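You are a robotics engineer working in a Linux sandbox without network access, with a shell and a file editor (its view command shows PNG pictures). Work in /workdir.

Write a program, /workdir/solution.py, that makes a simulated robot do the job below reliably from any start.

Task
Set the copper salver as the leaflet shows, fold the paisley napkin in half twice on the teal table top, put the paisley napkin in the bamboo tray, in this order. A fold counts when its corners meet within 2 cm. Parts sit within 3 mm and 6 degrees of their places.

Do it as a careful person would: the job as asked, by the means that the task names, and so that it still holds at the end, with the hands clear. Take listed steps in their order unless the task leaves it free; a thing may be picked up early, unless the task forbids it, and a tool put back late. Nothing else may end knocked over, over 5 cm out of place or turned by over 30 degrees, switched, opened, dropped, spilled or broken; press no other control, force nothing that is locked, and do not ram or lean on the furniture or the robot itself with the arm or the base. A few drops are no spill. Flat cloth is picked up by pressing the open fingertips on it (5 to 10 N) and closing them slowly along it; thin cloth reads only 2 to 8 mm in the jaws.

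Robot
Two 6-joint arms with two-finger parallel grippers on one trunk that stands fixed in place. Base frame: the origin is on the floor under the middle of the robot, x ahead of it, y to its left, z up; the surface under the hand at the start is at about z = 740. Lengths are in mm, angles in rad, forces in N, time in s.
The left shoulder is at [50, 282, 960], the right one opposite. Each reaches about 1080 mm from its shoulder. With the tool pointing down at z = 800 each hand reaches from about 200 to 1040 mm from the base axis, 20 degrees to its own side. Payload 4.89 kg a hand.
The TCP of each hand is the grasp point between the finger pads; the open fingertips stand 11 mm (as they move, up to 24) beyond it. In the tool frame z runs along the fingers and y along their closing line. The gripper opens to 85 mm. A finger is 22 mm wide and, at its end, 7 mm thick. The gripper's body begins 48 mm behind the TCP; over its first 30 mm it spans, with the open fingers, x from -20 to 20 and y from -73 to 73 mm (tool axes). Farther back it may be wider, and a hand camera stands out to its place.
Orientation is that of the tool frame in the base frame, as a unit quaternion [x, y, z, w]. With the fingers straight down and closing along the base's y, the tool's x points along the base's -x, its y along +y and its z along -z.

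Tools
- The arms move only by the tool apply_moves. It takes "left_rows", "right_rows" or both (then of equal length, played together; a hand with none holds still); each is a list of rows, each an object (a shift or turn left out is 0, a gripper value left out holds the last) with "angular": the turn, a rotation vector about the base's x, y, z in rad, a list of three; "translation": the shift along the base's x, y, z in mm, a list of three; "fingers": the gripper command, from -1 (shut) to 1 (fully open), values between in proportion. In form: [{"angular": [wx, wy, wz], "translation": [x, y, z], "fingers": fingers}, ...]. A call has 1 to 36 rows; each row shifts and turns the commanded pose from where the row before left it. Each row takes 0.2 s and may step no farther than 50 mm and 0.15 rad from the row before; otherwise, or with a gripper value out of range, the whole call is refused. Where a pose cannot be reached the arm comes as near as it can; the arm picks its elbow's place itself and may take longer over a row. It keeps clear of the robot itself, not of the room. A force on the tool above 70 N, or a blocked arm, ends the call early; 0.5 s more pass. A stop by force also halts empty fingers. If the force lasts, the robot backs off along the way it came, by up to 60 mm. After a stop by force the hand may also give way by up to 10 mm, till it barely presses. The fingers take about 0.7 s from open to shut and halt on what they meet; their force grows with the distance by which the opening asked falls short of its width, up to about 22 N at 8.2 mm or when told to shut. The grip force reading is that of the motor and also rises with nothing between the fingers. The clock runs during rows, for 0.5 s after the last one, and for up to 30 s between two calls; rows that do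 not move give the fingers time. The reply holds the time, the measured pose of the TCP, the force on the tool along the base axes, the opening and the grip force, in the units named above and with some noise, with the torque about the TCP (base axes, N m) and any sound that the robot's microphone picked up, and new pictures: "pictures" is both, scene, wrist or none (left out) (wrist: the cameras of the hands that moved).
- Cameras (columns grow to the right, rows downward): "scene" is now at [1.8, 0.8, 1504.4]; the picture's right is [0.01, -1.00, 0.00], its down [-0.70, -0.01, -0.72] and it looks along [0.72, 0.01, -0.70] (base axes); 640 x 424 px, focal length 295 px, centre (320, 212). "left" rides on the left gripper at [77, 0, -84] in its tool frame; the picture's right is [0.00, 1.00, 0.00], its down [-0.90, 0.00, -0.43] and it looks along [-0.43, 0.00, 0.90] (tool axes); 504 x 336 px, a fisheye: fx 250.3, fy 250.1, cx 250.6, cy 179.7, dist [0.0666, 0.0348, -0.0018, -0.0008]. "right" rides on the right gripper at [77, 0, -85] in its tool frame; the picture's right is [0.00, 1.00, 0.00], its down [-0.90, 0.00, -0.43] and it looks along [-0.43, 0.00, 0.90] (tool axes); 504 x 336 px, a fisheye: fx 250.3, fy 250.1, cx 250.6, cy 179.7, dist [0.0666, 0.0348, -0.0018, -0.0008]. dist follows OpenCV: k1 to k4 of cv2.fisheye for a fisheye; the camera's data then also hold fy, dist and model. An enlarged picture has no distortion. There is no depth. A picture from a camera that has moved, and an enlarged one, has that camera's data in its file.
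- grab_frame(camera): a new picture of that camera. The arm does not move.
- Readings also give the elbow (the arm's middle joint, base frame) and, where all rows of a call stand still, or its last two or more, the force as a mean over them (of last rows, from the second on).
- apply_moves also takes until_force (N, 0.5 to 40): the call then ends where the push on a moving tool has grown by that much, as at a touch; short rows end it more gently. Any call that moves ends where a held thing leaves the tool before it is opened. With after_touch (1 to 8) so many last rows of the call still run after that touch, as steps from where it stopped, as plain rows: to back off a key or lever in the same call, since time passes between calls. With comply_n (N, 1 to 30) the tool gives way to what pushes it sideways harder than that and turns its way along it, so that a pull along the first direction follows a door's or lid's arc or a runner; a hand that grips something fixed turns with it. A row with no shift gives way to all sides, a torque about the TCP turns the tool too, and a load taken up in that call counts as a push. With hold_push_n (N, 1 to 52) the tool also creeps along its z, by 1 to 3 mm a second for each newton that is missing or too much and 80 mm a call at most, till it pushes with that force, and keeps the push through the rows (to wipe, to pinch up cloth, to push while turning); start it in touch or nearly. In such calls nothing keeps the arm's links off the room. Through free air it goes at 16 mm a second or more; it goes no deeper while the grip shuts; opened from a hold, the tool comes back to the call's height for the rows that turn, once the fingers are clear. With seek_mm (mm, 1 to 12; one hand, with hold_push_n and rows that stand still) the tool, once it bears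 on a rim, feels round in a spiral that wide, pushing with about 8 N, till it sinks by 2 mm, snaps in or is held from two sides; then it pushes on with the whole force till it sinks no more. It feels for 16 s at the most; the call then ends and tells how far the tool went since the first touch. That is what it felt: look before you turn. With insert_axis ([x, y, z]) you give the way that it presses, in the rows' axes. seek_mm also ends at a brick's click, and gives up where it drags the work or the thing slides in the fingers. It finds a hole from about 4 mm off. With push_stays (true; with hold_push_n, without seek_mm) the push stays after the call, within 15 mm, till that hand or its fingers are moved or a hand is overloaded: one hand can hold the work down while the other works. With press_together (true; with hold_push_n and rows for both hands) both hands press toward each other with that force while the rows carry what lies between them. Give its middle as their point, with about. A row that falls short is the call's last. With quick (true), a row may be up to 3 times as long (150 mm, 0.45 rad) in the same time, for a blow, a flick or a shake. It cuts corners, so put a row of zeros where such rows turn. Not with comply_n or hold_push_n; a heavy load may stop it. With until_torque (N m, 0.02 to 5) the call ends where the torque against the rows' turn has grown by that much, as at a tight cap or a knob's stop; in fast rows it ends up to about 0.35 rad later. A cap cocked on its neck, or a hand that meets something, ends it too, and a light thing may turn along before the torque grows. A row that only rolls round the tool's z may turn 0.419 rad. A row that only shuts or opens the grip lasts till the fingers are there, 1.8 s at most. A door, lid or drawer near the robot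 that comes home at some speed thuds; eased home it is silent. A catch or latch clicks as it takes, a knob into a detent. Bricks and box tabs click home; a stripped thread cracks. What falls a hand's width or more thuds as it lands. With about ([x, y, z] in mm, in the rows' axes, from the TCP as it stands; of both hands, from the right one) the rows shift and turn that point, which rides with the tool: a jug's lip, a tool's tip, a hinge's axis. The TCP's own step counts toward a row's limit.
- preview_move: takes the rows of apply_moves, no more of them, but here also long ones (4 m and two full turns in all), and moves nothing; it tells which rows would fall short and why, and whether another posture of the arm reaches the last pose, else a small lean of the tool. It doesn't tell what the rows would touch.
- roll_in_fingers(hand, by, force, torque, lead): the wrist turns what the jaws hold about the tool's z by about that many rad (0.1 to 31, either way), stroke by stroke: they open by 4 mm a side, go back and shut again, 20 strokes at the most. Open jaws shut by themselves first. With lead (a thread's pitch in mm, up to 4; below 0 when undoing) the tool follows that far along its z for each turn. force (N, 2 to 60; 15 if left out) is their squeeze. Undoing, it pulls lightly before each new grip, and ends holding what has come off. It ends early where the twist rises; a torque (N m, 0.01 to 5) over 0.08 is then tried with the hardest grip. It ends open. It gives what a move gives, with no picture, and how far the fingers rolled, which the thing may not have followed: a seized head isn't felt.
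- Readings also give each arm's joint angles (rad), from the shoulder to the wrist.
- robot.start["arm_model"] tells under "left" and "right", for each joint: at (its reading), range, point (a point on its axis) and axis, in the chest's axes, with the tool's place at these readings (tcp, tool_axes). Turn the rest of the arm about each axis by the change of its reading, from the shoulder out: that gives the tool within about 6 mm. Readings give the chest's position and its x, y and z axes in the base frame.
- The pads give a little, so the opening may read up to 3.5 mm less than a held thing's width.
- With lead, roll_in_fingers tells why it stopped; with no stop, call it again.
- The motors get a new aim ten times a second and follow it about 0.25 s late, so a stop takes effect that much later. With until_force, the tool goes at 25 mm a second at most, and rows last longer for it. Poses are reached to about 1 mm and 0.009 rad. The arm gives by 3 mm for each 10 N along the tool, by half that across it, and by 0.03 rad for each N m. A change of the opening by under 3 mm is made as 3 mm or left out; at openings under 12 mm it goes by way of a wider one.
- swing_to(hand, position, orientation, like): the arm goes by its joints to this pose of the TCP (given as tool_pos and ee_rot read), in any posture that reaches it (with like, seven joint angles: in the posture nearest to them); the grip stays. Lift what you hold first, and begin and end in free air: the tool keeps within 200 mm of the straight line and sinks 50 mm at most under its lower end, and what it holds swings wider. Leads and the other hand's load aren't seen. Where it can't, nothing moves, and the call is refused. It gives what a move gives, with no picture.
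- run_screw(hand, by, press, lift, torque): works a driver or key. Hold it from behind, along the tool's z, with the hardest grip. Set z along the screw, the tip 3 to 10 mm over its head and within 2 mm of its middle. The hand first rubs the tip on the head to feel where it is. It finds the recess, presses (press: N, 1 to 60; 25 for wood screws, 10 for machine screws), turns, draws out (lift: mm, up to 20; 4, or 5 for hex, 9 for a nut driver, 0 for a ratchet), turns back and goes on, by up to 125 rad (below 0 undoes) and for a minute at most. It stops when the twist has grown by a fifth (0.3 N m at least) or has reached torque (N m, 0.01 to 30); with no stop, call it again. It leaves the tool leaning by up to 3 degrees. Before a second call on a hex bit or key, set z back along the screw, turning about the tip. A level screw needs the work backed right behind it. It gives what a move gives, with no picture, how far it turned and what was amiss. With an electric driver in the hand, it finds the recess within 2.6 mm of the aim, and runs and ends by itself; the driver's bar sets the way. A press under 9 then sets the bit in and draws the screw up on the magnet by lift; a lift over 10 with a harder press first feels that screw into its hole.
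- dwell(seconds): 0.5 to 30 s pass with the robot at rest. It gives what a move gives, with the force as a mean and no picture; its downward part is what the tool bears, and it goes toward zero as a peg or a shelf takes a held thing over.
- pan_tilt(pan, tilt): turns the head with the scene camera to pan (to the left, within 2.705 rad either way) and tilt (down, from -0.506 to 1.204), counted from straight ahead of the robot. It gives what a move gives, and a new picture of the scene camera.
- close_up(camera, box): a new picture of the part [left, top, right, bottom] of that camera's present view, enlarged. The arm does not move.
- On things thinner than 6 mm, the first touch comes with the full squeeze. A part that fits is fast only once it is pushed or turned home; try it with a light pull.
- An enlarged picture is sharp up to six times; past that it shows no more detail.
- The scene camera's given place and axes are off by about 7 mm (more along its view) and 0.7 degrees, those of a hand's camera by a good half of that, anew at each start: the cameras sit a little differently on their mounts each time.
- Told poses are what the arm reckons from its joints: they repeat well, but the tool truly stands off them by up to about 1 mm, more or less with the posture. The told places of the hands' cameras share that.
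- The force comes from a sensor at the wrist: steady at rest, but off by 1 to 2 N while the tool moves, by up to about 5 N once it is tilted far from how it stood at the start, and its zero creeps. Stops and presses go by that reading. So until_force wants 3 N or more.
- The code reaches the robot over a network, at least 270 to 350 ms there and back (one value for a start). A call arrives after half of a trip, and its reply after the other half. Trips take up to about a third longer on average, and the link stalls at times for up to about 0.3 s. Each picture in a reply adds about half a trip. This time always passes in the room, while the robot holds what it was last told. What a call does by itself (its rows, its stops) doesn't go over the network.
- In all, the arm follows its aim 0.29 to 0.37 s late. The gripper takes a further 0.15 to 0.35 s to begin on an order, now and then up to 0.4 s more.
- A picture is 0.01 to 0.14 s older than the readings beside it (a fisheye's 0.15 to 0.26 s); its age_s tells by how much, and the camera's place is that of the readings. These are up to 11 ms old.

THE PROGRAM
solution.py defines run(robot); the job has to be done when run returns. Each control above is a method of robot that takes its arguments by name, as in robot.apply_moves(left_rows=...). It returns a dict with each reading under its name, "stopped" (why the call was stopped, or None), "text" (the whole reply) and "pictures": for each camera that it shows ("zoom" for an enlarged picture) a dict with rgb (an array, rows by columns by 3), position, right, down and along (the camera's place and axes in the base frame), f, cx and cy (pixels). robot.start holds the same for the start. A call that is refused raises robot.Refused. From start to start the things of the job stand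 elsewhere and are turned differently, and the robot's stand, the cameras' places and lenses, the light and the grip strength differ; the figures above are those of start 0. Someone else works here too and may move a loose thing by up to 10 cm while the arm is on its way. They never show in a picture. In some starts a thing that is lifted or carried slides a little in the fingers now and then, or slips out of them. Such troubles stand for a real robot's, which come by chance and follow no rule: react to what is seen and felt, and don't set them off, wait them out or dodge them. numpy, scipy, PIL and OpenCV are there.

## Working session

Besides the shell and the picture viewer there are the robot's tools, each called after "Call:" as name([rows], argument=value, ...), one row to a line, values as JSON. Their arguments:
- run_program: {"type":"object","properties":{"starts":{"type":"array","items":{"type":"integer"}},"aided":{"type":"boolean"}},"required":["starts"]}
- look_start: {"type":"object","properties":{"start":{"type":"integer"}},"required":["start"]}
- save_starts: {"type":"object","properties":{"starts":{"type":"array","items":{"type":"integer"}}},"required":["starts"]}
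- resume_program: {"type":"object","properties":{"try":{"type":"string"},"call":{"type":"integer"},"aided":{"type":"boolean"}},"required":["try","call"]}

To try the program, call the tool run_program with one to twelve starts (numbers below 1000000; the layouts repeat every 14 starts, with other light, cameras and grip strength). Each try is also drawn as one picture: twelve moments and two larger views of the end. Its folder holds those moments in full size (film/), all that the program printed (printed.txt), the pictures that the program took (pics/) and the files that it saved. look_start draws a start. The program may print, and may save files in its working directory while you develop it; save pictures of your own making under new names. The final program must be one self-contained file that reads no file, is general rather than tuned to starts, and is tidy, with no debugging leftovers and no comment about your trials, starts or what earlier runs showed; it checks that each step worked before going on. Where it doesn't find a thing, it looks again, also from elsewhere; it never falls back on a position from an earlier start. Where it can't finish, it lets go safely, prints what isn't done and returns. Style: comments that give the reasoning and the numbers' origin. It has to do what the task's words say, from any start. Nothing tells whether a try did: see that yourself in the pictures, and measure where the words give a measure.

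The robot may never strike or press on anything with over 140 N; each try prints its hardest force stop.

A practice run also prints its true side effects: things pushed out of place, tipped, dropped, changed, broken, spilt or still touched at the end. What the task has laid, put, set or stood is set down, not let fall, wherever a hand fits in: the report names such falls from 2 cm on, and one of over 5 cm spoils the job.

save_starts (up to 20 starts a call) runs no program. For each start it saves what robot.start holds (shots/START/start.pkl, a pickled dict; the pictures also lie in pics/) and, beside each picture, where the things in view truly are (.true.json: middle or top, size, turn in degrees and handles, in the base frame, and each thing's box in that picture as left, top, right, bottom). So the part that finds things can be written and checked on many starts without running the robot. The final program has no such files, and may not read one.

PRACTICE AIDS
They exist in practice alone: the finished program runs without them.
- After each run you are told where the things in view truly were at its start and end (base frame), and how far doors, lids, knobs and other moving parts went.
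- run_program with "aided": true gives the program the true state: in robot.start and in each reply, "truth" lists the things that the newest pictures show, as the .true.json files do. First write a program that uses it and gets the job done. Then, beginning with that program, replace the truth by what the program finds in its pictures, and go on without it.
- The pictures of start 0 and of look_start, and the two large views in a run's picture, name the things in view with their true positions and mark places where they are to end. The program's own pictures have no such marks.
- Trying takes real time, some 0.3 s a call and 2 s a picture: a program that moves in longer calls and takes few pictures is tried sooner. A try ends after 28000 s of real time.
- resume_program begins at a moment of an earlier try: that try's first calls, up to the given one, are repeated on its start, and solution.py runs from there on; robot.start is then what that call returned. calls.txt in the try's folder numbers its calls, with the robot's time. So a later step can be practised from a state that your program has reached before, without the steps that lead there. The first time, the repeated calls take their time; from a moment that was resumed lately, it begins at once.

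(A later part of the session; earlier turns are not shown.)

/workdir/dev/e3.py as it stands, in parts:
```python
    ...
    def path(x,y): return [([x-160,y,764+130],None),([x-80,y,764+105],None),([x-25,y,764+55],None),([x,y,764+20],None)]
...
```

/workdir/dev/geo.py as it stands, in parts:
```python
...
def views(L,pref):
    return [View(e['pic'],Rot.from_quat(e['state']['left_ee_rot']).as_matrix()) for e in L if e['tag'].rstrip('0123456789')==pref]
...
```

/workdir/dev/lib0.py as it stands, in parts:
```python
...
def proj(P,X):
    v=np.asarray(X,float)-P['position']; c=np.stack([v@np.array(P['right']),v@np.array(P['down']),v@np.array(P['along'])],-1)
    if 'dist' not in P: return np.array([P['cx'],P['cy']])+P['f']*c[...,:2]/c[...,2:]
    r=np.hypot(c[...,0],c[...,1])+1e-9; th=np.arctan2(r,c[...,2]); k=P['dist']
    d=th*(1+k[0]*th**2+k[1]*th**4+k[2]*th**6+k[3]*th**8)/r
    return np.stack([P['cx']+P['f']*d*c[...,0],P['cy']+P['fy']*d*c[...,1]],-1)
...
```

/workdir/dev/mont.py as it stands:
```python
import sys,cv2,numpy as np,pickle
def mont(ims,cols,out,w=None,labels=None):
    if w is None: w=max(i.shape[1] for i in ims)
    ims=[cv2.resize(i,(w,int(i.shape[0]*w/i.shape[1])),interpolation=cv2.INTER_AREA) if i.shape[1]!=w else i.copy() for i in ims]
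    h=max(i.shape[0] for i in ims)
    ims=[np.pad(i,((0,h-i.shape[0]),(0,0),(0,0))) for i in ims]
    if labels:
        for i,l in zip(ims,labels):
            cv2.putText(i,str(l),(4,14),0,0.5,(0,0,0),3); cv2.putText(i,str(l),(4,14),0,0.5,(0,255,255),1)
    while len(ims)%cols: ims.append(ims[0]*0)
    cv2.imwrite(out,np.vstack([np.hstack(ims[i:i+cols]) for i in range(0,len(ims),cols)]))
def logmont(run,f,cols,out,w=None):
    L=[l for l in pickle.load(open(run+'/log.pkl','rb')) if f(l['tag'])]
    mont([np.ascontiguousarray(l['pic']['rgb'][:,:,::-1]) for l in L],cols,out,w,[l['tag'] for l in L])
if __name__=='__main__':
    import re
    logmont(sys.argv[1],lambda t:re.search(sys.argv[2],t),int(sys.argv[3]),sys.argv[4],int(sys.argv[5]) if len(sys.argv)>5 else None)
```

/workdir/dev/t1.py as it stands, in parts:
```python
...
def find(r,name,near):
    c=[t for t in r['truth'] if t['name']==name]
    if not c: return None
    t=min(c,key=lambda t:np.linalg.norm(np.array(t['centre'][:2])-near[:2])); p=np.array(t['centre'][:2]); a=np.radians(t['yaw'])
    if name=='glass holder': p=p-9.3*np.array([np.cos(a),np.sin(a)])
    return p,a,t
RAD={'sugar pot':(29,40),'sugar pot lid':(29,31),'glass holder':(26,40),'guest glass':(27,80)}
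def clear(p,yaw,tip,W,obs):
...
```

View /workdir/m0.png

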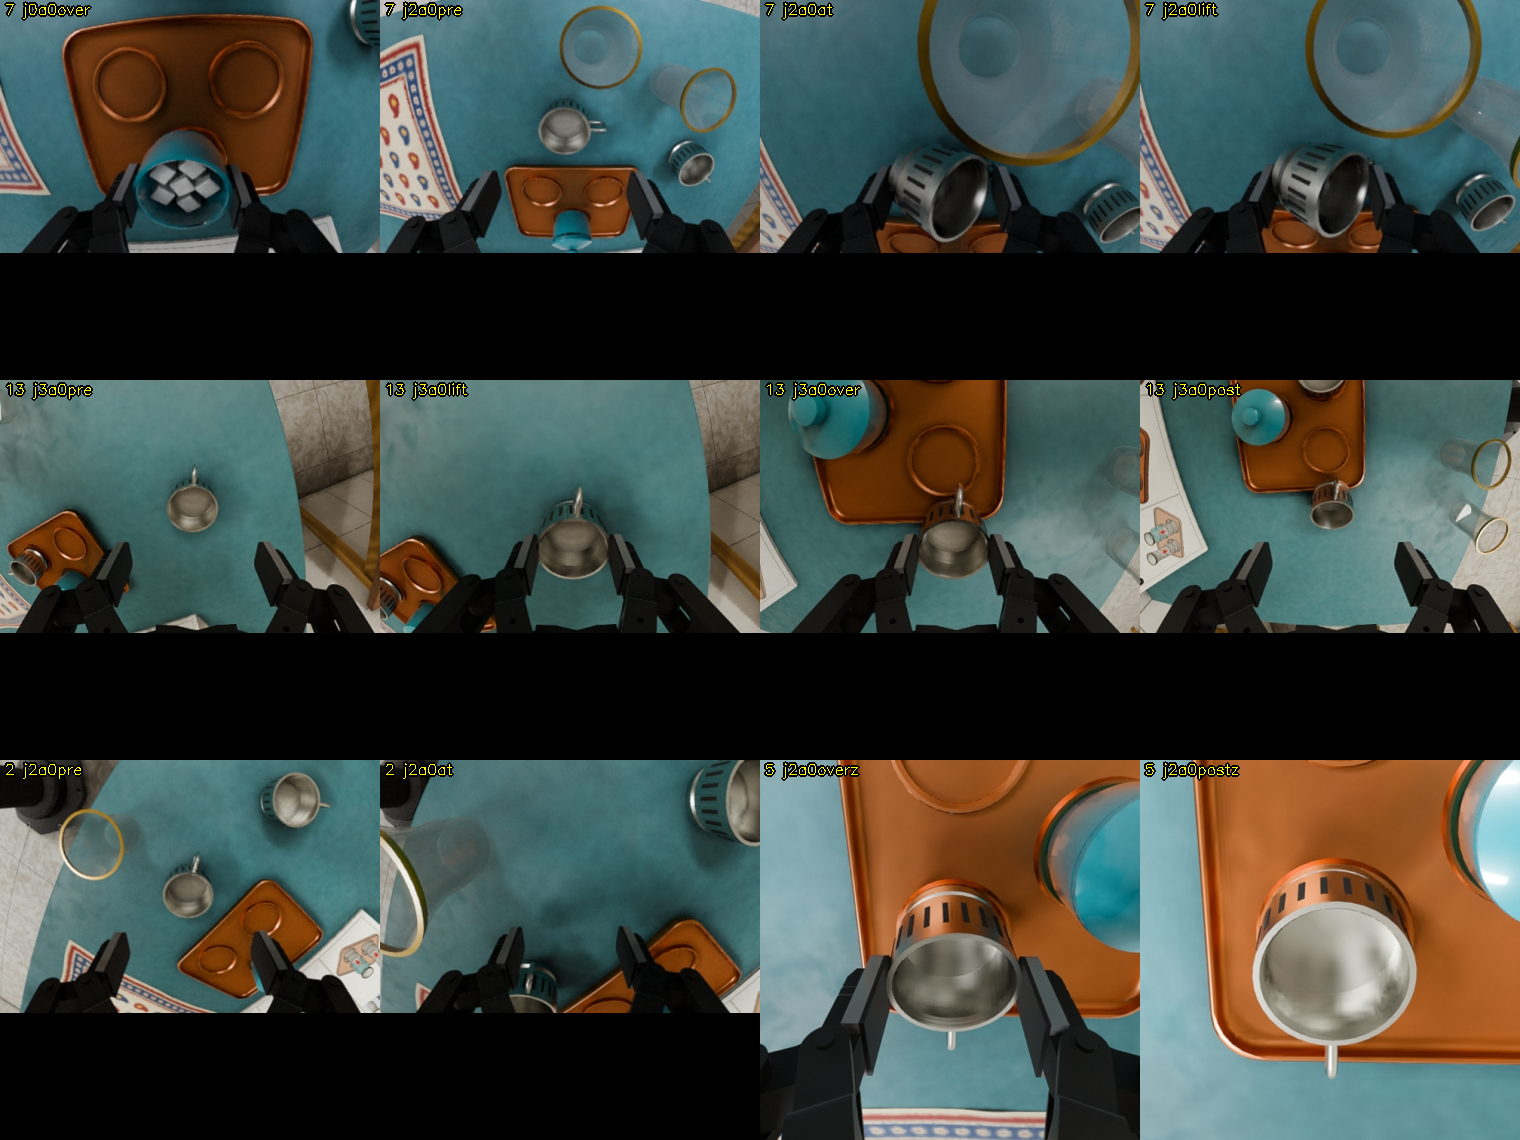

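```bash
cd /workdir; ls runs/016_start5/pics | head -8; cat runs/016_start5/pics/$(ls runs/016_start5/pics | grep json | sed -n 30p); mkdir -p src; cat > src/a_head.py <<'E'
"""Set the tea salver, fold the napkin twice and put it in the tray.

Lengths are in mm and angles in rad, in the robot's base frame, unless said otherwise.
"""
import itertools
from dataclasses import dataclass

import cv2
import numpy as np
from scipy import ndimage, sparse
from scipy.optimize import least_squares
from scipy.sparse.csgraph import dijkstra
from scipy.spatial.transform import Rotation

TABLE = 740.0                       # height of the table top
UP = np.array([0.0, 0.0, 1.0])


class Trouble(Exception):
    """A step did not come off; the text says what was seen or felt."""


# ---------------------------------------------------------------- geometry

def turn(vector):
    """Rotation matrix (or matrices) of a rotation vector."""
    return Rotation.from_rotvec(vector).as_matrix()


def turn_between(first, second):
    """Rotation vector that takes one orientation into another."""
    return Rotation.from_matrix(second @ first.T).as_rotvec()


def pointing_down(yaw=0.0, lean=0.0):
    """Tool orientation. At yaw 0 the jaws close along y and the camera is on the robot's
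    side; a lean turns the fingertips away from the camera, about the closing line."""
    return turn([0, 0, yaw]) @ turn([0, -lean, 0]) @ np.diag([-1.0, 1.0, -1.0])


def heading(angle):
    return np.stack([np.cos(angle), np.sin(angle)], -1)


def bearing(vector):
    return np.arctan2(vector[..., 1], vector[..., 0])


def wrapped(angle):
    return (angle + np.pi) % (2 * np.pi) - np.pi


def length(vector):
    return np.linalg.norm(vector, axis=-1)


def unit(vector):
    return vector / length(vector)[..., None]


def at(place, height):
    return np.array([place[0], place[1], height], float)


def steps(half, step):
    """Evenly spaced values from -half to half, with zero among them."""
    count = int(round(half / step))
    return np.arange(-count, count + 1) * step


def lattice(*axes):
    return np.stack(np.meshgrid(*axes, indexing="ij"), -1).reshape(-1, len(axes))

E
cat > src/b_view.py <<'E'

# ---------------------------------------------------------------- pictures

class View:
    """A picture with its camera; it maps between pixels and the base frame."""

    def __init__(self, picture, tool=np.eye(3), error=np.zeros(6)):
        self.rgb = picture["rgb"]
        self.focal = np.array([picture["f"], picture.get("fy", picture["f"])])
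        self.centre = np.array([picture["cx"], picture["cy"]], float)
        self.bend = [*picture["dist"][::-1], 1] if picture.get("dist") is not None else None
        self.tool = tool
        self.told = (np.array(picture["position"], float),
                     np.array([picture["right"], picture["down"], picture["along"]], float))
        self.correct(error)
        self._edges = {}

    def correct(self, error):
        """Apply the mounting error: a shift and a turn, both in the tool's axes."""
        self.eye = self.told[0] + self.tool @ error[:3]
        self.axes = self.told[1] @ turn(self.tool @ error[3:]).T

    def pixel(self, points):
        local = (points - self.eye) @ self.axes.T
        if self.bend is None:
            return self.centre + self.focal * local[..., :2] / np.maximum(local[..., 2:], 1e-3)
        radius = length(local[..., :2]) + 1e-9
        angle = np.arctan2(radius, local[..., 2])
        scale = angle * np.polyval(self.bend, angle ** 2) / radius
        return self.centre + self.focal * local[..., :2] * scale[..., None]

    def point(self, pixels, height):
        """Where the rays through these pixels meet a level plane."""
        flat = (pixels - self.centre) / self.focal
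        depth = np.ones_like(flat[..., :1])
        if self.bend is not None:
            radius = length(flat)[..., None] + 1e-9
            angle = radius
            for _ in range(15):
                angle = (angle + radius / np.polyval(self.bend, angle ** 2)) / 2
            depth = radius / np.tan(angle)
        ray = np.concatenate([flat, depth], -1) @ self.axes
        return self.eye + ray * (height - self.eye[2]) / ray[..., 2:]

    def shows(self, points, margin=2):
        pixels = self.pixel(points)
        size = np.array(self.rgb.shape[1::-1])
        return ((pixels > margin) & (pixels < size - 1 - margin)).all(-1)

    def sample(self, points, image=None):
        return look_up(self.rgb if image is None else image, self.pixel(points))

    def edges(self, near, blur):
        """The picture's edge field, blurred by so many mm at the distance of a point."""
        sigma = max(0.7, round(blur * self.focal[0] / length(near - self.eye) * 4) / 4)
        if sigma not in self._edges:
            self._edges[sigma] = edge_field(self.rgb, sigma)
        return self._edges[sigma]


def look_up(image, pixels):
    """Bilinear values of an image at pixels of any shape; zero outside it."""
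    count = pixels.size // 2
    grid = np.zeros((-(-count // 1024) * 1024, 2), np.float32)      # remap wants a 2-D map
    grid[:count] = np.clip(pixels.reshape(-1, 2), -9, 9999)
    values = cv2.remap(image, grid.reshape(-1, 1024, 2), None, cv2.INTER_LINEAR)
    values = values.reshape(len(grid), -1)[:count].astype(np.float32)
    return values.reshape(pixels.shape[:-1] + image.shape[2:])


def level_grid(low, high, height, step=1.0):
    """Points of a level rectangle; the first index runs along x and the second along y."""
    xs, ys = (np.arange(low[i], high[i] + step / 2, step) for i in (0, 1))
    return np.stack(np.broadcast_arrays(xs[:, None], ys[None, :], float(height)), -1)


def edge_field(rgb, sigma):
    """Colour edges as (cos 2a, sin 2a) of their normal a, near 1 long on a clear edge.

    The doubled angle ignores which side is brighter, and dividing by the contrast round
    about makes teal on teal count as much as white on black. The floor in the divisor,
    a step of about 3 % in brightness, keeps the grain from counting.
    """
    image = cv2.GaussianBlur(np.log(rgb.astype(np.float32) + 20), (0, 0), sigma)
    across, down = (cv2.Sobel(image, -1, *order) * (sigma / 8) for order in ((1, 0), (0, 1)))
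    xx, yy, xy = (across ** 2).sum(-1), (down ** 2).sum(-1), (across * down).sum(-1)
    size = np.sqrt(xx + yy) + 1e-6
    around = 0.5 * size + cv2.GaussianBlur(size, (0, 0), 2.5 * sigma) + 0.008
    return np.dstack([xx - yy, 2 * xy]) / (size * around)[..., None]


def coolness(rgb):
    """About +0.25 on the teal table, 0 on grey and white, below -0.3 on gold and copper."""
    red, green, blue = np.moveaxis(np.asarray(rgb, np.float32), -1, 0)
    return (blue - red) / (blue + red + 10)


class Outline:
    """The visible edges of a thing, as points with their tangents in its own frame."""

    def __init__(self, circles=(), lines=()):
        """Circles are (x, y, z, radius, side); side +1 or -1 keeps only the half towards or
        away from the camera, for an edge that the thing itself hides elsewhere."""
        rows = []
        for x, y, z, radius, side in circles:
            for c, s in heading(np.linspace(0, 2 * np.pi, 24 + int(radius), endpoint=False)):
                rows.append([x + radius * c, y + radius * s, z, -s, c, 0, side * c, side * s, 0])
        for start, end in np.array(lines, float).reshape(-1, 2, 3):
            for point in np.linspace(start, end, 2 + int(length(end - start) / 4)):
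                rows.append([*point, *unit(end - start), 0, 0, 0])
        self.points, self.tangents, self.facing = np.split(np.array(rows), 3, axis=1)

    def match(self, views, places, turns, blur):
        """For each pose, how well the outline lies on the pictures' edges (0 to about 1)."""
        back = np.swapaxes(turns, -1, -2)
        points = places[:, None] + self.points @ back
        total = 0
        for view in views:
            pixels = view.pixel(points)
            du, dv = np.moveaxis(unit(view.pixel(points + 0.1 * self.tangents @ back) - pixels + 1e-9), -1, 0)
            field = look_up(view.edges(places.mean(0), blur), pixels)
            along = field[..., 0] * (dv * dv - du * du) - field[..., 1] * 2 * du * dv
            seen = ((self.facing @ back) * (view.eye - points)).sum(-1) >= 0
            total = total + (along * seen).sum(-1) / np.maximum(seen.sum(-1), 0.7 * seen.shape[-1])
        return total / len(views)

    def fit(self, views, place, rotation, freedoms, keep=4):
        """Search round a pose for the best match. Each freedom is (six numbers, half range,
        step): a shift and a turn per unit. The best few poses of the full lattice are each
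        refined by a pattern search, since rims give side peaks one wall thickness apart."""
        ways = np.array([way for way, _, _ in freedoms], float)
        step = np.array([size for _, _, size in freedoms], float)

        def poses(amounts):
            moves = amounts @ ways
            return place + moves[:, :3], turn(moves[:, 3:]) @ rotation

        def scores(amounts, blur):
            return np.concatenate([self.match(views, *poses(chunk), blur)
                                   for chunk in np.array_split(amounts, 1 + len(amounts) // 2000)])

        axes = [steps(half, size) for _, half, size in freedoms]
        amounts = lattice(*axes)
        coarse = scores(amounts, 0.7).reshape([len(axis) for axis in axes])
        peaks = np.where(coarse == ndimage.maximum_filter(coarse, 3), coarse, -1).ravel()
        pattern = lattice(*[[0, -1, 1]] * len(step)) * step
        best = (-1, None)
        for amount in amounts[np.argsort(-peaks)[:keep]]:
            for scale, blur in ((0.5, 0.5), (0.25, 0.3), (0.1, 0.3)):
                for _ in range(10):
                    tried = scores(amount + scale * pattern, blur)
                    if tried.argmax() == 0:
                        break
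                    amount = amount + scale * pattern[tried.argmax()]
            best = max(best, (tried.max(), amount), key=lambda pair: pair[0])
        places, turns = poses(best[1][None])
        return float(best[0]), places[0], turns[0]


def shift(direction, half, step=1.0):
    return (*direction, 0, 0, 0), half, step


def pivot(axis, half, step):
    return (0, 0, 0, *axis), half, step


def mounting_error(views, middle, half):
    """The hand camera's error on its mount, from several views of the flat napkin.

    Patches of the print are matched between the views; the error is that shift and turn
    of the camera for which all rays to one patch meet in one point of the table.
    """
    grid = level_grid(middle - half, middle + half, TABLE + 1, 0.5)
    flats = []
    for view in views:
        grey = cv2.GaussianBlur(view.sample(grid).mean(-1), (0, 0), 1.5)
        flats.append(grey / (cv2.GaussianBlur(grey, (0, 0), 15) + 5))
    patch, roam = 24, 50            # half a 24 mm patch, sought within 25 mm (in half mm)
    reach = patch + roam
    inner = np.zeros(grid.shape[:2], np.uint8)
    inner[reach:-reach, reach:-reach] = 1
    corners = cv2.goodFeaturesToTrack(flats[0], 120, 0.05, 16, mask=inner)
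    found = []
    for number, (col, row) in enumerate([] if corners is None else corners[:, 0].astype(int)):
        wanted = flats[0][row - patch:row + patch + 1, col - patch:col + patch + 1]
        for index, (view, flat) in enumerate(zip(views, flats)):
            likeness = cv2.matchTemplate(flat[row - reach:row + reach + 1, col - reach:col + reach + 1],
                                         wanted, cv2.TM_CCOEFF_NORMED)
            i, j = np.unravel_index(likeness.argmax(), likeness.shape)
            if likeness[i, j] > 0.85 and 0 < i < 2 * roam and 0 < j < 2 * roam:
                offset = [k - roam + (a - c) / (2 * (a - 2 * b + c) - 1e-9) for k, (a, b, c)
                          in ((i, likeness[i - 1:i + 2, j]), (j, likeness[i, j - 1:j + 2]))]
                found.append([index, number, *view.pixel(grid[row, col] + at(offset, 0) / 2)])
    found = np.array(found).reshape(-1, 4)
    which, patches = found[:, :2].astype(int).T
    if np.bincount(which, minlength=len(views)).min() < 10:
        raise Trouble("too little of the napkin's print was seen to calibrate a hand camera")

    def misses(error):
        points = np.zeros((len(found), 2))
        for index, view in enumerate(views):
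            view.correct(error)
            points[which == index] = view.point(found[which == index, 2:], TABLE + 1)[:, :2]
        means = np.stack([np.bincount(patches, column) for column in points.T], -1)
        return (points - means[patches] / np.bincount(patches)[patches, None]).ravel()

    result = least_squares(misses, np.zeros(6), loss="soft_l1", f_scale=0.3,
                           x_scale=[1, 1, 1, 0.005, 0.005, 0.005])
    # The mounts are told to within some 4 mm and half a degree; far more is a false fit.
    if np.median(abs(result.fun)) > 0.5 or length(result.x[:3]) > 16 or length(result.x[3:]) > 0.04:
        raise Trouble("the views of the napkin do not agree")
    return result.x

E
cat > dev/ds.py <<'E'
import sys,pickle,glob,os,time
sys.path.insert(0,'/workdir/dev')
from mont import mont
for f in sorted(glob.glob('/workdir/src/[a-c]_*.py')): exec(open(f).read())
RUN={s:('runs/015_start%d' if s<2 else 'runs/016_start%d')%s for s in range(14)}
def tool(e,h='left'): return Rotation.from_quat(e['state'][h+'_ee_rot']).as_matrix()
def load(s):
    L=pickle.load(open(RUN[s]+'/log.pkl','rb')); D={e['tag']:e for e in L}
    f='dev/err%d.npy'%s
    if not os.path.exists(f):
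        N=np.array([t for t in D['scene']['truth'] if t['name']=='paisley napkin'][0]['centre'][:2])
        np.save(f,mounting_error([View(D['cal%d'%i]['pic'],tool(D['cal%d'%i])) for i in range(4)],N+[-40,60],110))
    err=np.load(f)
    for e in L: e['v']=View(e['pic'],tool(e),err) if e['tag']!='scene' else View(e['pic'])
    return D
def bgr(a): return np.ascontiguousarray(np.clip(a,0,255).astype(np.uint8)[...,::-1])
E
python3 - <<'E'
exec(open('dev/ds.py').read())
for s in range(14):
    t=time.time()
    try: D=load(s); print(s,np.load('dev/err%d.npy'%s).round(3),round(time.time()-t,1))
    except Trouble as e: print(s,e)
E
```

```text
000_left.json
000_left.png
000_right.json
000_right.png
000_scene.json
000_scene.png
001_scene.json
001_scene.png
{"position": [838.1, 279.8, 926.3], "right": [0.0, 1.0, 0.0061], "down": [0.9037, -0.0026, 0.4282], "along": [0.4282, 0.0055, -0.9037], "f": 250.3, "cx": 250.6, "cy": 179.7, "fy": 250.1, "dist": [0.0666, 0.0348, -0.0018, -0.0008], "model": "fisheye", "age_s": 0.156}0 [-4.360e-01  7.480e-01 -3.049e+00 -3.000e-03 -6.000e-03 -1.200e-02] 0.6
1 [ 3.275e+00 -1.308e+00 -5.796e+00 -8.000e-03 -6.000e-03 -2.000e-03] 0.5
2 [ 5.400e+00 -2.294e+00 -3.739e+00 -1.600e-02  3.000e-03  1.000e-02] 0.6
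3 [-4.420e-01 -3.808e+00 -1.375e+00  5.000e-03 -3.000e-03 -1.400e-02] 0.6
4 [ 1.833e+00  1.343e+00 -2.249e+00  2.000e-03  3.000e-03 -3.000e-03] 0.5
5 [-9.030e-01 -1.370e+00  6.104e+00  3.000e-03 -2.000e-03 -1.200e-02] 0.6
6 [-2.667  2.756  0.122 -0.007  0.008 -0.005] 0.6
7 [ 9.700e-01  3.308e+00  1.537e+00  3.000e-03  7.000e-03 -6.000e-03] 0.5
8 [ 3.814e+00  1.963e+00  1.532e+00  3.000e-03  1.000e-03 -6.000e-03] 0.4
9 [ 2.918e+00  4.091e+00 -2.254e+00 -4.000e-03 -2.000e-03  2.000e-02] 0.3
10 [-1.908e+00 -2.720e+00  4.553e+00  3.000e-03  0.000e+00 -9.000e-03] 0.4
11 [ 5.889e+00 -1.858e+00 -2.073e+00 -2.000e-03 -3.000e-03 -1.600e-02] 0.6
12 [-2.379 -2.527  1.417 -0.009 -0.005  0.004] 0.3
13 [-2.496 -3.838 -2.658  0.    -0.    -0.005] 0.3
```

```bash
cd /workdir; python3 - <<'E'
exec(open('dev/ds.py').read())
from geo import views as gv
L=pickle.load(open('runs/003_start0/log.pkl','rb'))
fix=np.array([2.255,1.43,-5.3,-3.4e-3,-9.6e-3,3.7e-3])
def V(p): return [View(e['pic'],tool(e),fix) for e in L if e['tag'][:-1]==p]
X,Y,Z=np.eye(3)
def scan(p,c,z,rs):
    vs=V(p)
    for r in rs:
        s,pl,_=Outline([(0,0,0,r,0)]).fit(vs,at(c,z),np.eye(3),[shift(X,2,.5),shift(Y,2,.5),shift(Z,3,.5)])
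        print(p,r,round(s,2),pl.round(1))
scan('lidz',(628,111),749,[28.5,29,29.5]); scan('lidz',(628,111),770,[7.5,8,8.5])
def prof(p,c,z):
    vs=V(p); out=[]
    for r in np.arange(22,31,.1): out.append(Outline([(0,0,0,r,0)]).match(vs,at(c,z)[None],np.eye(3)[None],0.2)[0])
    out=np.array(out); pk=np.nonzero((out==ndimage.maximum_filter(out,5))&(out>.3))[0]; print(p,[(round(22+.1*i,1),round(out[i],2)) for i in pk])
for p,c,z,r in [('potz',(726,67),780,(29,26.7)),('holderz',(721,409.5),780,(25.7,23.5)),('glassz',(853,381),820,(27,24.8))]:
    s,pl,_=Outline([(0,0,0,k,0) for k in r]).fit(V(p),at(c,z),np.eye(3),[shift(X,2,.5),shift(Y,2,.5),shift(Z,3,.5)]); print(s,pl); prof(p,pl,pl[2])
# glass band
vs=V('glassz')
for r,side in((27,1),(26.5,1),(24.8,-1),(24.3,-1)):
    zs=np.arange(-8,-1,.25); o=[Outline([(0,0,z,r,side)]).match(vs[1:],pl[None],np.eye(3)[None],.2)[0] for z in zs]; print(r,side,zs[np.argmax(o)],max(o))
# salver
vs=V('salverz')[:2]
for c,rs in [((846,135),np.arange(23,31,.5)),((914,180),np.arange(25,33,.5))]:
  for z in(744,745,746,747,748,749,750):
    print(c,z,' '.join('%3d'%(100*Outline([(0,0,0,r,0)]).match(vs,at(c,z)[None],np.eye(3)[None],.3)[0]) for r in rs))
for z in (750,751,752):
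  print(z,' '.join('%3d'%(100*Outline(lines=[((-80+d,-75,0),(-80+d,75,0)),((-60,95-d,0),(60,95-d,0)),((-60,-95+d,0),(60,-95+d,0))]).match(vs,at((878,180),z)[None],np.eye(3)[None],.3)[0]) for d in np.arange(-2,10,.5)))
E
```

```text
lidz 28.5 0.63 [628.3 111.  750.7]
lidz 29 0.84 [628.8 110.9 750.1]
lidz 29.5 0.67 [629.  110.8 747.8]
lidz 7.5 0.43 [628.2 111.  769.4]
lidz 8 0.66 [628.7 110.9 769.1]
lidz 8.5 0.42 [629.2 111.6 768.6]
0.7169882287168483 [726.375  66.325 779.825]
potz [(np.float64(23.2), np.float64(0.37)), (np.float64(25.6), np.float64(0.54)), (np.float64(26.9), np.float64(0.58)), (np.float64(29.1), np.float64(0.86))]
0.7424177448363395 [720.875 408.375 780.   ]
holderz [(np.float64(23.8), np.float64(0.72)), (np.float64(25.8), np.float64(0.86))]
0.8374262300099593 [853.075 380.325 820.3  ]
glassz [(np.float64(24.9), np.float64(0.77)), (np.float64(27.0), np.float64(0.83))]
27 1 -1.25 0.35286012084309065
26.5 1 -3.75 0.42089707816002486
24.8 -1 -3.25 0.4248906400604945
24.3 -1 -3.0 0.28247718450068343
(846, 135) 744  44  43  44  44  45  48  55  60  62  59  54  44  45  52  58  58
(846, 135) 745  41  42  45  48  45  49  59  63  58  53  48  45  47  54  62  62
(846, 135) 746  41  41  46  49  48  52  61  61  52  46  46  50  51  57  65  63
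(846, 135) 747  41  41  44  50  55  56  57  55  47  44  48  55  56  61  65  58
(846, 135) 748  43  42  43  53  61  57  48  45  44  47  52  60  63  63  59  49
(846, 135) 749  45  42  45  57  64  55  38  35  47  53  56  66  69  62  48  39
(846, 135) 750  46  44  49  57  60  48  30  33  50  59  63  69  69  55  37  38
(914, 180) 744  40  39  40  43  46  52  58  62  65  63  56  47  44  48  51  51
(914, 180) 745  39  40  41  41  45  56  64  66  64  58  50  43  44  51  55  56
(914, 180) 746  37  39  42  45  48  58  67  65  59  51  47  46  48  54  57  58
(914, 180) 747  36  39  46  52  54  56  62  60  53  46  49  52  53  55  58  55
(914, 180) 748  38  42  50  57  58  54  51  51  51  50  54  58  58  56  55  49
(914, 180) 749  43  48  53  56  56  49  41  45  52  57  60  62  60  56  48  41
(914, 180) 750  50  52  51  51  50  43  39  45  54  62  66  64  57  49  41  37
750  46  52  60  63  65  67  69  69  70  73  64  47  33  42  56  59  56  49  39  35  38  42  47  52
751  41  49  59  63  65  65  67  67  71  79  73  54  33  34  47  56  58  54  45  40  40  41  43  48
752  37  44  55  62  65  65  64  63  68  80  80  65  40  31  38  48  56  56  50  47  45  43  41  43
```

```bash
cd /workdir; cat > src/c_find.py <<'E'

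# ---------------------------------------------------------------- the tea set: what it looks like

@dataclass(frozen=True, eq=False)
class Kind:
    """A sort of part; its frame has the origin in the middle of the rim (a lid's: of the disc)."""
    name: str
    radius: float       # of the rim
    rim: float          # height of the rim over the foot
    top: float          # height of the highest point over the foot
    seat: float         # height of the foot over the table once the part is in its place
    grip: float         # height of the TCP over the foot when the part is held
    width: float        # between the jaws
    outline: Outline


# Sizes measured in rectified close-ups. Each grip lets the fingertips overlap the part by
# 14 mm (knob) to 30 mm, and keeps them above the salver's edge or the holder's rim.
POT = Kind("sugar pot", 29, 40, 40, 4, 34, 58, Outline([(0, 0, 0, 29, 0), (0, 0, 0, 26.9, 0)]))
LID = Kind("lid", 29, 10, 31, 37, 41, 16, Outline([(0, 0, 0, 29, 0), (0, 0, 19, 8, 0)]))
HOLDER = Kind("glass holder", 25.8, 40, 40, 4, 35, 51, Outline([(0, 0, 0, 25.8, 0), (0, 0, 0, 23.8, 0)]))
GLASS = Kind("glass", 27, 80, 80, 14, 72, 53,
             Outline([(0, 0, 0, 27, 0), (0, 0, 0, 24.9, 0), (0, 0, -3.7, 26.6, 1), (0, 0, -3.3, 24.8, -1)]))
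KINDS = {POT: 1, LID: 1, HOLDER: 2, GLASS: 2}       # and how many there are of each
HANDLE = 44.0                                       # a holder's handle ends this far from its axis

# The salver's frame: x towards the single far ring, z = 0 on the table. Its edge is a bead
# 11 mm up; the rings stand 10 mm up. The leaflet puts the pot in the far ring and the
# holders in the two near ones, with their handles to the right.
SALVER_HALF = np.array([80.0, 95.0])
POT_RING = np.array([36.0, 0.0])
HOLDER_RINGS = np.array([[-32.0, -45.0], [-32.0, 45.0]])
HANDLE_TURN = -np.pi / 2
SALVER = Outline(
    [(*POT_RING, 10, radius, 0) for radius in (26.5, 30.5)]
    + [(*ring, 10, radius, 0) for ring in HOLDER_RINGS for radius in (24.7, 28.7)],
    [((side * 80, -76, 11), (side * 80, 76, 11)) for side in (-1, 1)]
    + [((-61, side * 95, 11), (61, side * 95, 11)) for side in (-1, 1)])


@dataclass(eq=False)
class Part:
    kind: Kind
    place: np.ndarray               # middle of the rim
    axis: np.ndarray                # unit vector from the foot to the rim
    handle: np.ndarray = None       # a holder's: unit vector from the axis to the handle

    @property
    def foot(self):
        return self.place - self.kind.rim * self.axis

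    @property
    def tilt(self):
        return float(np.arccos(np.clip(self.axis[2], -1, 1)))


@dataclass
class Salver:
    middle: np.ndarray
    yaw: float

    def spot(self, offset):
        return self.middle + np.asarray(offset) @ turn([0, 0, self.yaw])[:2, :2].T

    def distance(self, places):
        """From its edge; zero on it."""
        local = (places - self.middle) @ turn([0, 0, self.yaw])[:2, :2]
        return length(np.maximum(abs(local) - SALVER_HALF, 0))


def leaning(axis):
    """The least rotation that takes the vertical into this axis."""
    normal = np.cross(UP, axis)
    return turn(normal / (length(normal) + 1e-12) * np.arctan2(length(normal), axis[2]))


def looks_like(kind, view, place, axis=UP):
    """Tell the round things apart by their colours, inside the rim and on it."""
    def colours(radii):
        rings = heading(np.linspace(0, 2 * np.pi, 48, endpoint=False))[:, None] * np.array(radii)[:, None]
        return view.sample(place + rings @ leaning(axis)[:, :2].T)

    inside = colours(np.arange(3, kind.radius - 5, 2)).reshape(-1, 3)
    cool, bright = coolness(inside), inside.mean(-1)
    rim = colours(kind.radius - np.array([0.5, 1.0, 1.5]))
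    features = dict(c10=np.percentile(cool, 15), c50=np.median(cool), c90=np.percentile(cool, 85),
                    spread=np.percentile(bright, 15) / np.percentile(bright, 90), rim=np.median(coolness(rim).min(-1)))
    return features


def round_things(views, kind, low, high, height):
    """Places in a rectangle where the views show a circle of this kind's rim, best first."""
    grid = level_grid(low, high, height)
    spots = lattice(*[steps(kind.radius + 4, 1.0)] * 2)
    ring = np.exp(-0.5 * ((length(spots) - kind.radius + 0.5) / 1.0) ** 2)
    size = int(np.sqrt(len(spots)))
    kernels = (heading(2 * bearing(spots[:, ::-1])) * ring[:, None] / ring.sum()).reshape(size, size, 2)
    maps = []
    for view in views:
        field = edge_field(view.sample(grid), 1.0) * view.shows(grid, 4)[..., None]
        maps.append(sum(cv2.filter2D(field[..., i], -1, kernels[..., i].astype(np.float32)) for i in (0, 1)))
    # The fingers or a glass may hide a part in some views, so the best two decide.
    maps = np.array(maps)
    score = np.sort(maps, 0)[-2:].mean(0)
    rows, cols = np.nonzero((score == ndimage.maximum_filter(score, 25)) & (score > 0.2))
    found = [(score[i, j], grid[i, j], views[maps[:, i, j].argmax()]) for i, j in zip(rows, cols)]
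    return sorted(found, key=lambda one: -one[0])

E
cat > dev/e1.py <<'E'
exec(open('dev/ds.py').read())
NM={'sugar pot':POT,'sugar pot lid':LID,'glass holder':HOLDER,'guest glass':GLASS}
def truth(e):
    out=[]
    for t in e['truth']:
        if t['name'] in NM:
            p=np.array(t['centre'][:2]); a=np.radians(t['yaw'])
            if t['name']=='glass holder': p=p-9.3*heading(a)
            out.append((NM[t['name']],p,a,t))
    return out
def salver0(D): return np.array([t for t in D['scene']['truth'] if t['name']=='teal table top'][0]['top'][:2])+[-85,330]
E
python3 - <<'E'
exec(open('dev/e1.py').read())
from collections import defaultdict
G=defaultdict(list); Bd=defaultdict(list)
for s in range(14):
    D=load(s); T=truth(D['scene']); S=salver0(D); vs=[e['v'] for k,e in D.items() if k.startswith('sur')]
    t0=time.time()
    tab=np.median(coolness(vs[0].sample(level_grid(S+[-250,-100],S+[-90,200],740,5))))
    for k in KINDS:
        F=round_things(vs,k,S+[-340,-230],S+[120,380],TABLE+k.rim); n=0
        for sc,p,v in F:
            d=min(length(p[:2]-q) for kk,q,_,_ in T if kk is k); f=looks_like(k,v,p)
            other=[kk.name for kk,q,_,_ in T if length(p[:2]-q)<30]
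            row=[sc,d,tab,*f.values()]
            if d<4: G[k.name].append(row); n+=1
            elif sc>0.3: Bd[k.name].append((np.round(row,2).tolist(),s,other or (p[:2]-S).round().tolist()))
        if n!=KINDS[k]: print('miss',s,k.name,n)
print(time.time()-t0,list(f))
np.set_printoptions(precision=2,suppress=True,linewidth=150)
for k in G:
    a=np.array(G[k]); print(k,'\n',a.min(0),'\n',np.median(a,0),'\n',a.max(0))
    print(len(Bd[k]))
    for b in sorted(Bd[k],key=lambda b:-b[0][0])[:6]: print('   ',b)
E
```

```text
miss 0 sugar pot 0
miss 1 sugar pot 0
miss 6 glass 1
miss 8 sugar pot 0
miss 8 glass holder 1
miss 9 glass 1
miss 10 glass holder 1
miss 10 glass 1
miss 12 sugar pot 0
4.03227972984314 ['c10', 'c50', 'c90', 'spread', 'rim']
lid 
 [0.49 0.   0.17 0.1  0.31 0.51 0.39 0.28] 
 [0.67 2.   0.23 0.16 0.43 0.62 0.46 0.35] 
 [0.72 3.16 0.32 0.3  0.63 0.78 0.57 0.51]
192
    ([0.72, 91.0, 0.17, -0.15, -0.13, -0.11, 0.63, -0.01], 1, ['glass holder'])
    ([0.71, 111.83, 0.2, -0.11, -0.09, -0.06, 0.46, 0.02], 0, ['glass holder'])
    ([0.68, 116.61, 0.2, -0.01, -0.0, 0.36, 0.19, 0.29], 0, ['sugar pot'])
    ([0.68, 412.06, 0.17, -0.14, -0.12, -0.11, 0.69, -0.03], 1, ['glass holder'])
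    ([0.68, 104.2, 0.17, -0.05, -0.03, 0.28, 0.24, 0.22], 1, ['sugar pot'])
    ([0.66, 311.54, 0.2, -0.1, -0.04, -0.01, 0.25, 0.01], 0, ['glass holder'])
glass holder 
 [ 0.64  0.73  0.17 -0.14 -0.13 -0.11  0.25 -0.07] 
 [ 0.69  2.28  0.23 -0.1  -0.08 -0.06  0.53 -0.02] 
 [0.71 3.88 0.32 0.   0.05 0.06 0.74 0.06]
190
    ([0.72, 119.06, 0.24, -0.05, -0.02, -0.02, 0.11, 0.58], 4, ['sugar pot'])
    ([0.71, 110.1, 0.24, -0.01, -0.0, 0.04, 0.2, 0.61], 5, ['sugar pot'])
    ([0.69, 98.06, 0.18, -0.03, -0.02, -0.01, 0.31, 0.44], 3, ['sugar pot'])
    ([0.69, 174.72, 0.22, -0.05, -0.02, -0.02, 0.13, 0.48], 6, ['sugar pot'])
    ([0.69, 238.86, 0.17, -0.1, -0.05, -0.04, 0.11, 0.43], 13, ['sugar pot'])
    ([0.68, 90.2, 0.2, -0.01, -0.0, 0.25, 0.19, 0.31], 0, ['sugar pot'])
glass 
 [ 0.62  0.    0.17  0.02  0.05  0.07  0.69 -0.26] 
 [ 0.68  2.24  0.24  0.09  0.12  0.15  0.84 -0.12] 
 [ 0.71  3.61  0.32  0.21  0.26  0.28  0.91 -0.02]
169
    ([0.68, 5.0, 0.29, 0.14, 0.16, 0.17, 0.82, -0.07], 9, ['glass'])
    ([0.67, 4.12, 0.22, 0.04, 0.09, 0.11, 0.84, -0.05], 6, ['glass'])
    ([0.67, 4.12, 0.17, 0.09, 0.12, 0.14, 0.8, -0.14], 10, ['glass'])
    ([0.48, 249.23, 0.17, -0.72, -0.7, -0.69, 0.88, -0.74], 1, [13.0, 41.0])
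    ([0.48, 223.0, 0.17, -0.13, -0.12, -0.06, 0.62, 0.23], 1, ['glass holder'])
    ([0.45, 196.12, 0.17, -0.74, -0.71, -0.68, 0.83, -0.74], 1, [-37.0, 8.0])
sugar pot 
 [ 0.56  2.    0.17 -0.06 -0.04  0.06  0.07  0.32] 
 [ 0.59  2.83  0.23 -0.03 -0.02  0.24  0.18  0.38] 
 [0.61 3.61 0.32 0.06 0.07 0.44 0.28 0.45]
204
    ([0.66, 342.08, 0.2, 0.1, 0.16, 0.19, 0.83, -0.11], 0, ['glass'])
    ([0.6, 83.22, 0.17, -0.16, -0.14, -0.12, 0.57, 0.06], 10, ['glass holder'])
    ([0.59, 155.18, 0.24, 0.13, 0.14, 0.16, 0.95, -0.13], 8, [-204.0, 209.0])
    ([0.59, 107.62, 0.32, -0.03, -0.01, 0.03, 0.43, 0.16], 11, ['glass holder'])
    ([0.58, 219.2, 0.17, -0.71, -0.69, -0.68, 0.89, -0.78], 1, [24.0, 21.0])
    ([0.57, 5.39, 0.17, -0.06, -0.04, 0.19, 0.11, 0.37], 1, ['sugar pot'])
```

```bash
cd /workdir; python3 - <<'E'
s=open('src/b_view.py').read()
s=s.replace("""    around = 0.5 * size + cv2.GaussianBlur(size, (0, 0), 2.5 * sigma) + 0.008
    return np.dstack([xx - yy, 2 * xy]) / (size * around)[..., None]
""","""    standing_out = size / (cv2.GaussianBlur(size, (0, 0), 3 * sigma) + 0.006)
    weight = np.tanh(np.maximum(standing_out - 0.6, 0))
    return np.dstack([xx - yy, 2 * xy]) * (weight / size ** 2)[..., None]
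""")
open('src/b_view.py','w').write(s)
s=open('src/c_find.py').read()
s=s.replace("""    ring = np.exp(-0.5 * ((length(spots) - kind.radius + 0.5) / 1.0) ** 2)
""","""    radii = [kind.radius] if kind is LID else [kind.radius + 0.2, kind.radius - 2.3]
    ring = sum(np.exp(-0.5 * ((length(spots) - radius) / 0.6) ** 2) for radius in radii)
""").replace("edge_field(view.sample(grid), 1.0)","edge_field(view.sample(grid), 0.8)").replace("(score > 0.2)","(score > 0.15)")
open('src/c_find.py','w').write(s)
E
cat > dev/e2.py <<'E'
exec(open('dev/e1.py').read())
from collections import defaultdict
G=defaultdict(list); Bd=defaultdict(list)
for s in range(14):
    D=load(s); T=truth(D['scene']); S=salver0(D); vs=[e['v'] for k,e in D.items() if k.startswith('sur')]
    t0=time.time()
    tab=np.median(coolness(vs[0].sample(level_grid(S+[-250,-100],S+[-90,200],740,5))))
    for k in KINDS:
        F=round_things(vs,k,S+[-340,-230],S+[120,380],TABLE+k.rim); n=0
        for sc,p,v in F:
            d=min(length(p[:2]-q) for kk,q,_,_ in T if kk is k); f=looks_like(k,v,p)
            other=[kk.name for kk,q,_,_ in T if length(p[:2]-q)<30]
            row=[sc,d,tab,*f.values()]
            if d<5: G[k.name].append(row); n+=1
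            elif sc>0.2: Bd[k.name].append((np.round(row,2).tolist(),s,other or (p[:2]-S).round().tolist()))
        if n!=KINDS[k]: print('miss',s,k.name,n)
print(time.time()-t0,list(f))
np.set_printoptions(precision=2,suppress=True,linewidth=150)
for k in G:
    a=np.array(G[k]); print(k,'\n',a.min(0),'\n',np.median(a,0),'\n',a.max(0))
    print(len(Bd[k]))
    for b in sorted(Bd[k],key=lambda b:-b[0][0])[:4]: print('   ',b)
E
python3 dev/e2.py
```

```text
miss 0 sugar pot 0
miss 1 sugar pot 0
miss 12 sugar pot 0
3.498121738433838 ['c10', 'c50', 'c90', 'spread', 'rim']
lid 
 [0.4  0.   0.17 0.1  0.31 0.51 0.39 0.28] 
 [0.57 1.83 0.23 0.16 0.43 0.62 0.47 0.35] 
 [0.66 3.16 0.32 0.38 0.64 0.78 0.53 0.46]
183
    ([0.66, 90.08, 0.17, -0.15, -0.13, -0.11, 0.63, -0.01], 1, ['glass holder'])
    ([0.61, 111.83, 0.2, -0.11, -0.09, -0.06, 0.46, 0.02], 0, ['glass holder'])
    ([0.58, 412.06, 0.17, -0.14, -0.12, -0.11, 0.69, -0.03], 1, ['glass holder'])
    ([0.58, 213.88, 0.24, -0.75, -0.74, -0.72, 0.84, -0.69], 5, [-32.0, -45.0])
glass holder 
 [ 0.4   0.43  0.17 -0.16 -0.14 -0.11  0.24 -0.07] 
 [ 0.46  1.67  0.23 -0.13 -0.1  -0.07  0.48 -0.02] 
 [ 0.51  3.94  0.32 -0.01  0.05  0.06  0.72  0.06]
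144
    ([0.43, 120.06, 0.24, -0.05, -0.02, -0.01, 0.09, 0.53], 4, ['sugar pot'])
    ([0.42, 108.76, 0.17, -0.74, -0.72, -0.69, 0.85, -0.88], 1, [-38.0, -18.0])
    ([0.42, 110.1, 0.24, -0.01, -0.0, 0.04, 0.2, 0.61], 5, ['sugar pot'])
    ([0.41, 105.82, 0.2, -0.71, -0.69, -0.67, 0.85, -0.83], 0, [-33.0, -18.0])
glass 
 [ 0.38  0.    0.17 -0.    0.05  0.07  0.48 -0.37] 
 [ 0.48  1.21  0.23  0.1   0.13  0.17  0.82 -0.15] 
 [ 0.51  3.    0.32  0.18  0.22  0.27  0.85 -0.03]
48
    ([0.3, 249.39, 0.17, -0.71, -0.69, -0.68, 0.88, -0.75], 1, [13.0, 42.0])
    ([0.26, 161.82, 0.2, -0.7, -0.68, -0.66, 0.85, -0.71], 0, [18.0, 45.0])
    ([0.25, 223.01, 0.17, -0.13, -0.12, -0.07, 0.61, 0.23], 1, ['glass holder'])
    ([0.25, 195.06, 0.17, -0.74, -0.71, -0.68, 0.82, -0.73], 1, [-38.0, 6.0])
sugar pot 
 [ 0.33  0.    0.17 -0.07 -0.04  0.17  0.1   0.11] 
 [ 0.35  3.16  0.24 -0.03 -0.01  0.28  0.18  0.36] 
 [0.38 4.47 0.32 0.06 0.07 0.39 0.26 0.52]
157
    ([0.43, 83.15, 0.17, -0.16, -0.14, -0.12, 0.58, 0.04], 10, ['glass holder'])
    ([0.4, 342.46, 0.2, 0.1, 0.15, 0.19, 0.82, -0.12], 0, ['glass'])
    ([0.4, 108.41, 0.32, -0.03, -0.01, 0.03, 0.5, 0.16], 11, ['glass holder'])
    ([0.37, 218.5, 0.17, -0.71, -0.69, -0.68, 0.88, -0.76], 1, [23.0, 21.0])
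```

```bash
cd /workdir; cat > dev/e3.py <<'E'
exec(open('dev/e1.py').read())
X,Y,Z=np.eye(3); np.set_printoptions(precision=1,suppress=True,linewidth=170)
JK=[POT,LID,HOLDER,HOLDER,GLASS,GLASS]
for s in range(14):
    D=load(s); T=truth(D['scene']); out=[]
    k,q,_,_=[t for t in T if t[0] is LID][0]
    for tag,e in D.items():
        if tag.startswith('sur'):
            sc,p,_=k.outline.fit([e['v']],at(q,740+k.rim),np.eye(3),[shift(X,6),shift(Y,6)]); out.append(p[:2]-q)
    o2=[]
    for j in range(6):
        e=D.get('j%da0prez'%j)
        if e is None: continue
        T=truth(e) ; k=JK[j]; c=[t for t in T if t[0] is k]
        if not c: continue
        q=min(c,key=lambda t:length(t[1]-e['state']['left_tool_pos'][:2]))[1]
        sc,p,_=k.outline.fit([e['v']],at(q,740+k.rim),np.eye(3),[shift(X,6),shift(Y,6)]); o2.append([*(p[:2]-q),sc*10])
    print(s,*out); print('     ',*np.array(o2))
E
python3 dev/e3.py
```

```text
0 [ 1.9 -1.2] [4.5 0.7] [ 3.9 -0.6] [ 5.6 -0.2]
      [ 0.5 -0.1  3. ] [1.4 0.8 5.7] [0.4 0.  4.3]
1 [-0.6  2.3] [-1.8  3.8] [-1.1  4.3] [-1.1  4.2]
      [0.1 0.8 5.4] [0.4 1.6 7.7] [-0.1 -0.2  7.7] [0.2 0.4 5.8] [-0.9  0.2  6.8] [-0.1  0.1  6.8]
2 [-1.4  0.6] [-2.6  0.6] [-3.   1.2] [-2.6  3.2] [-0.8  2.8] [-1.2  1. ]
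      [ 0.4 -0.7  5.5] [-0.1 -0.3  7.7] [-0.2 -1.6  6.6] [0.  0.1 5.8] [-1.1 -1.2  5.4] [-0.6 -1.6  5.2]
3 [-1.2 -0.4] [-0.6 -0.1] [ 0.  -0.2] [1. 0.] [-0.1 -1.1] [-1.  -1.5]
      [-0.8  0.4  5.6] [-1.5 -0.6  7.4] [-1.2 -0.9  7. ] [-1.6  0.9  7.5] [-1.8 -0.4  5.7] [-1.8 -0.6  5.7]
4 [-0.5 -0.3] [-0.5 -0.5] [-0.4 -1.2] [-0.2 -0.8] [-0.7 -0.4] [-0.4 -0.4]
      [1.2 0.1 5.3] [0.6 0.2 7.7] [ 1.4 -1.9  7.4] [1.6 0.5 5.5] [ 0.1 -1.2  4.4] [ 1.1 -1.6  4.3]
5 [ 0.8 -0.9] [ 1.2 -0.8] [1.5 0. ] [2.2 0.1] [ 1.6 -0.8] [ 1.1 -1.2]
      [ 0.6 -1.   5.7] [ 0.9 -0.5  7.9] [ 0.5 -0.8  7.8] [ 0.9 -1.2  6.2] [ 0.9 -1.9  6. ] [ 1.1 -1.2  5.8]
6 [ 1.5 -1. ] [ 2.4 -0.6] [2.6 0.4] [ 3.5 -1.2] [ 2.4 -1.2] [ 1.4 -2.2]
      [2.  0.  5.7] [ 1.6 -0.8  8.5] [ 1.2 -0.1  8.1] [ 1.1 -1.5  7.7] [ 1.1 -1.4  6.2] [ 0.6 -1.   6.5]
7 [-1.8 -0.3] [-0.9  0.2] [-0.5  0. ] [ 0.1 -0.3] [ 0.9 -0.2] [-1.  -0.9]
      [-1.2 -0.2  6. ] [-1.1 -0.1  7.7] [-1.1 -1.2  6.3]
8 [ 2.6 -1.2] [4.2 0.5] [5.8 1.2] [ 7.  -0.2] [ 5.2 -1.4] [ 4.  -2.1]
      [1.  0.2 4.6] [1.8 0.1 7.6] [ 0.8 -0.3  7.4] [ 1.6 -0.1  6.3] [1.2 0.1 6.1] [1.2 0.1 6.5]
9 [0.5 1.2] [-1.   1.1] [-2.1  0.6] [-1.4  4. ] [-0.1  4. ] [1.5 3.6]
      [3.6 2.5 3.1] [1.4 1.1 7.5] [ 2.5 -1.4  7.8] [0.5 0.6 6.3] [ 1.9 -0.8  6.3] [ 1.9 -1.4  6.3]
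10 [-0.1 -1.1] [ 0.9 -0.9] [ 1.6 -0.1] [ 2.4 -1.1] [ 2.  -1.9] [ 8.8 -4.9]
      [-0.1 -0.4  4.9] [-0.5  0.1  6.4] [-0.2 -2.1  6.9] [ 0.6 -0.5  6.5] [-0.2 -1.6  6.2] [-0.5 -1.5  6.3]
11 [-1.1 -0.5] [ 0.2 -0.1] [1.6 0.1] [ 2.1 -0.8] [ 0.8 -1.4] [-1.  -1.8]
      [-1.1  0.2  4.8] [-1.4  0.   6.6] [-0.8 -0.1  6.9] [-1.2 -0.4  7.1] [-0.5 -0.6  4.9] [-0.4 -0.4  5.2]
12 [0.  1.1] [-0.4  0.8] [-0.4  2.4] [1.  1.6] [0.9 1. ] [0.4 0.9]
      [-0.4  1.9  4.6] [0.5 1.8 7.5] [-0.9  1.   6.8] [0.9 1.4 5.5] [0.5 0.4 6.4] [-0.1  0.1  6.3]
13 [ 1.1 -1.5] [ 2.1 -0.5] [3.6 0.8] [4.1 0.1] [ 3.4 -0.8] [ 2.  -2.2]
      [ 1.9 -0.8  4.7] [ 2.1 -1.2  7.9] [ 2.1 -0.9  5.9] [ 2.1 -1.   6. ] [ 0.8 -2.2  6.7] [ 1.1 -1.5  6.6]
```

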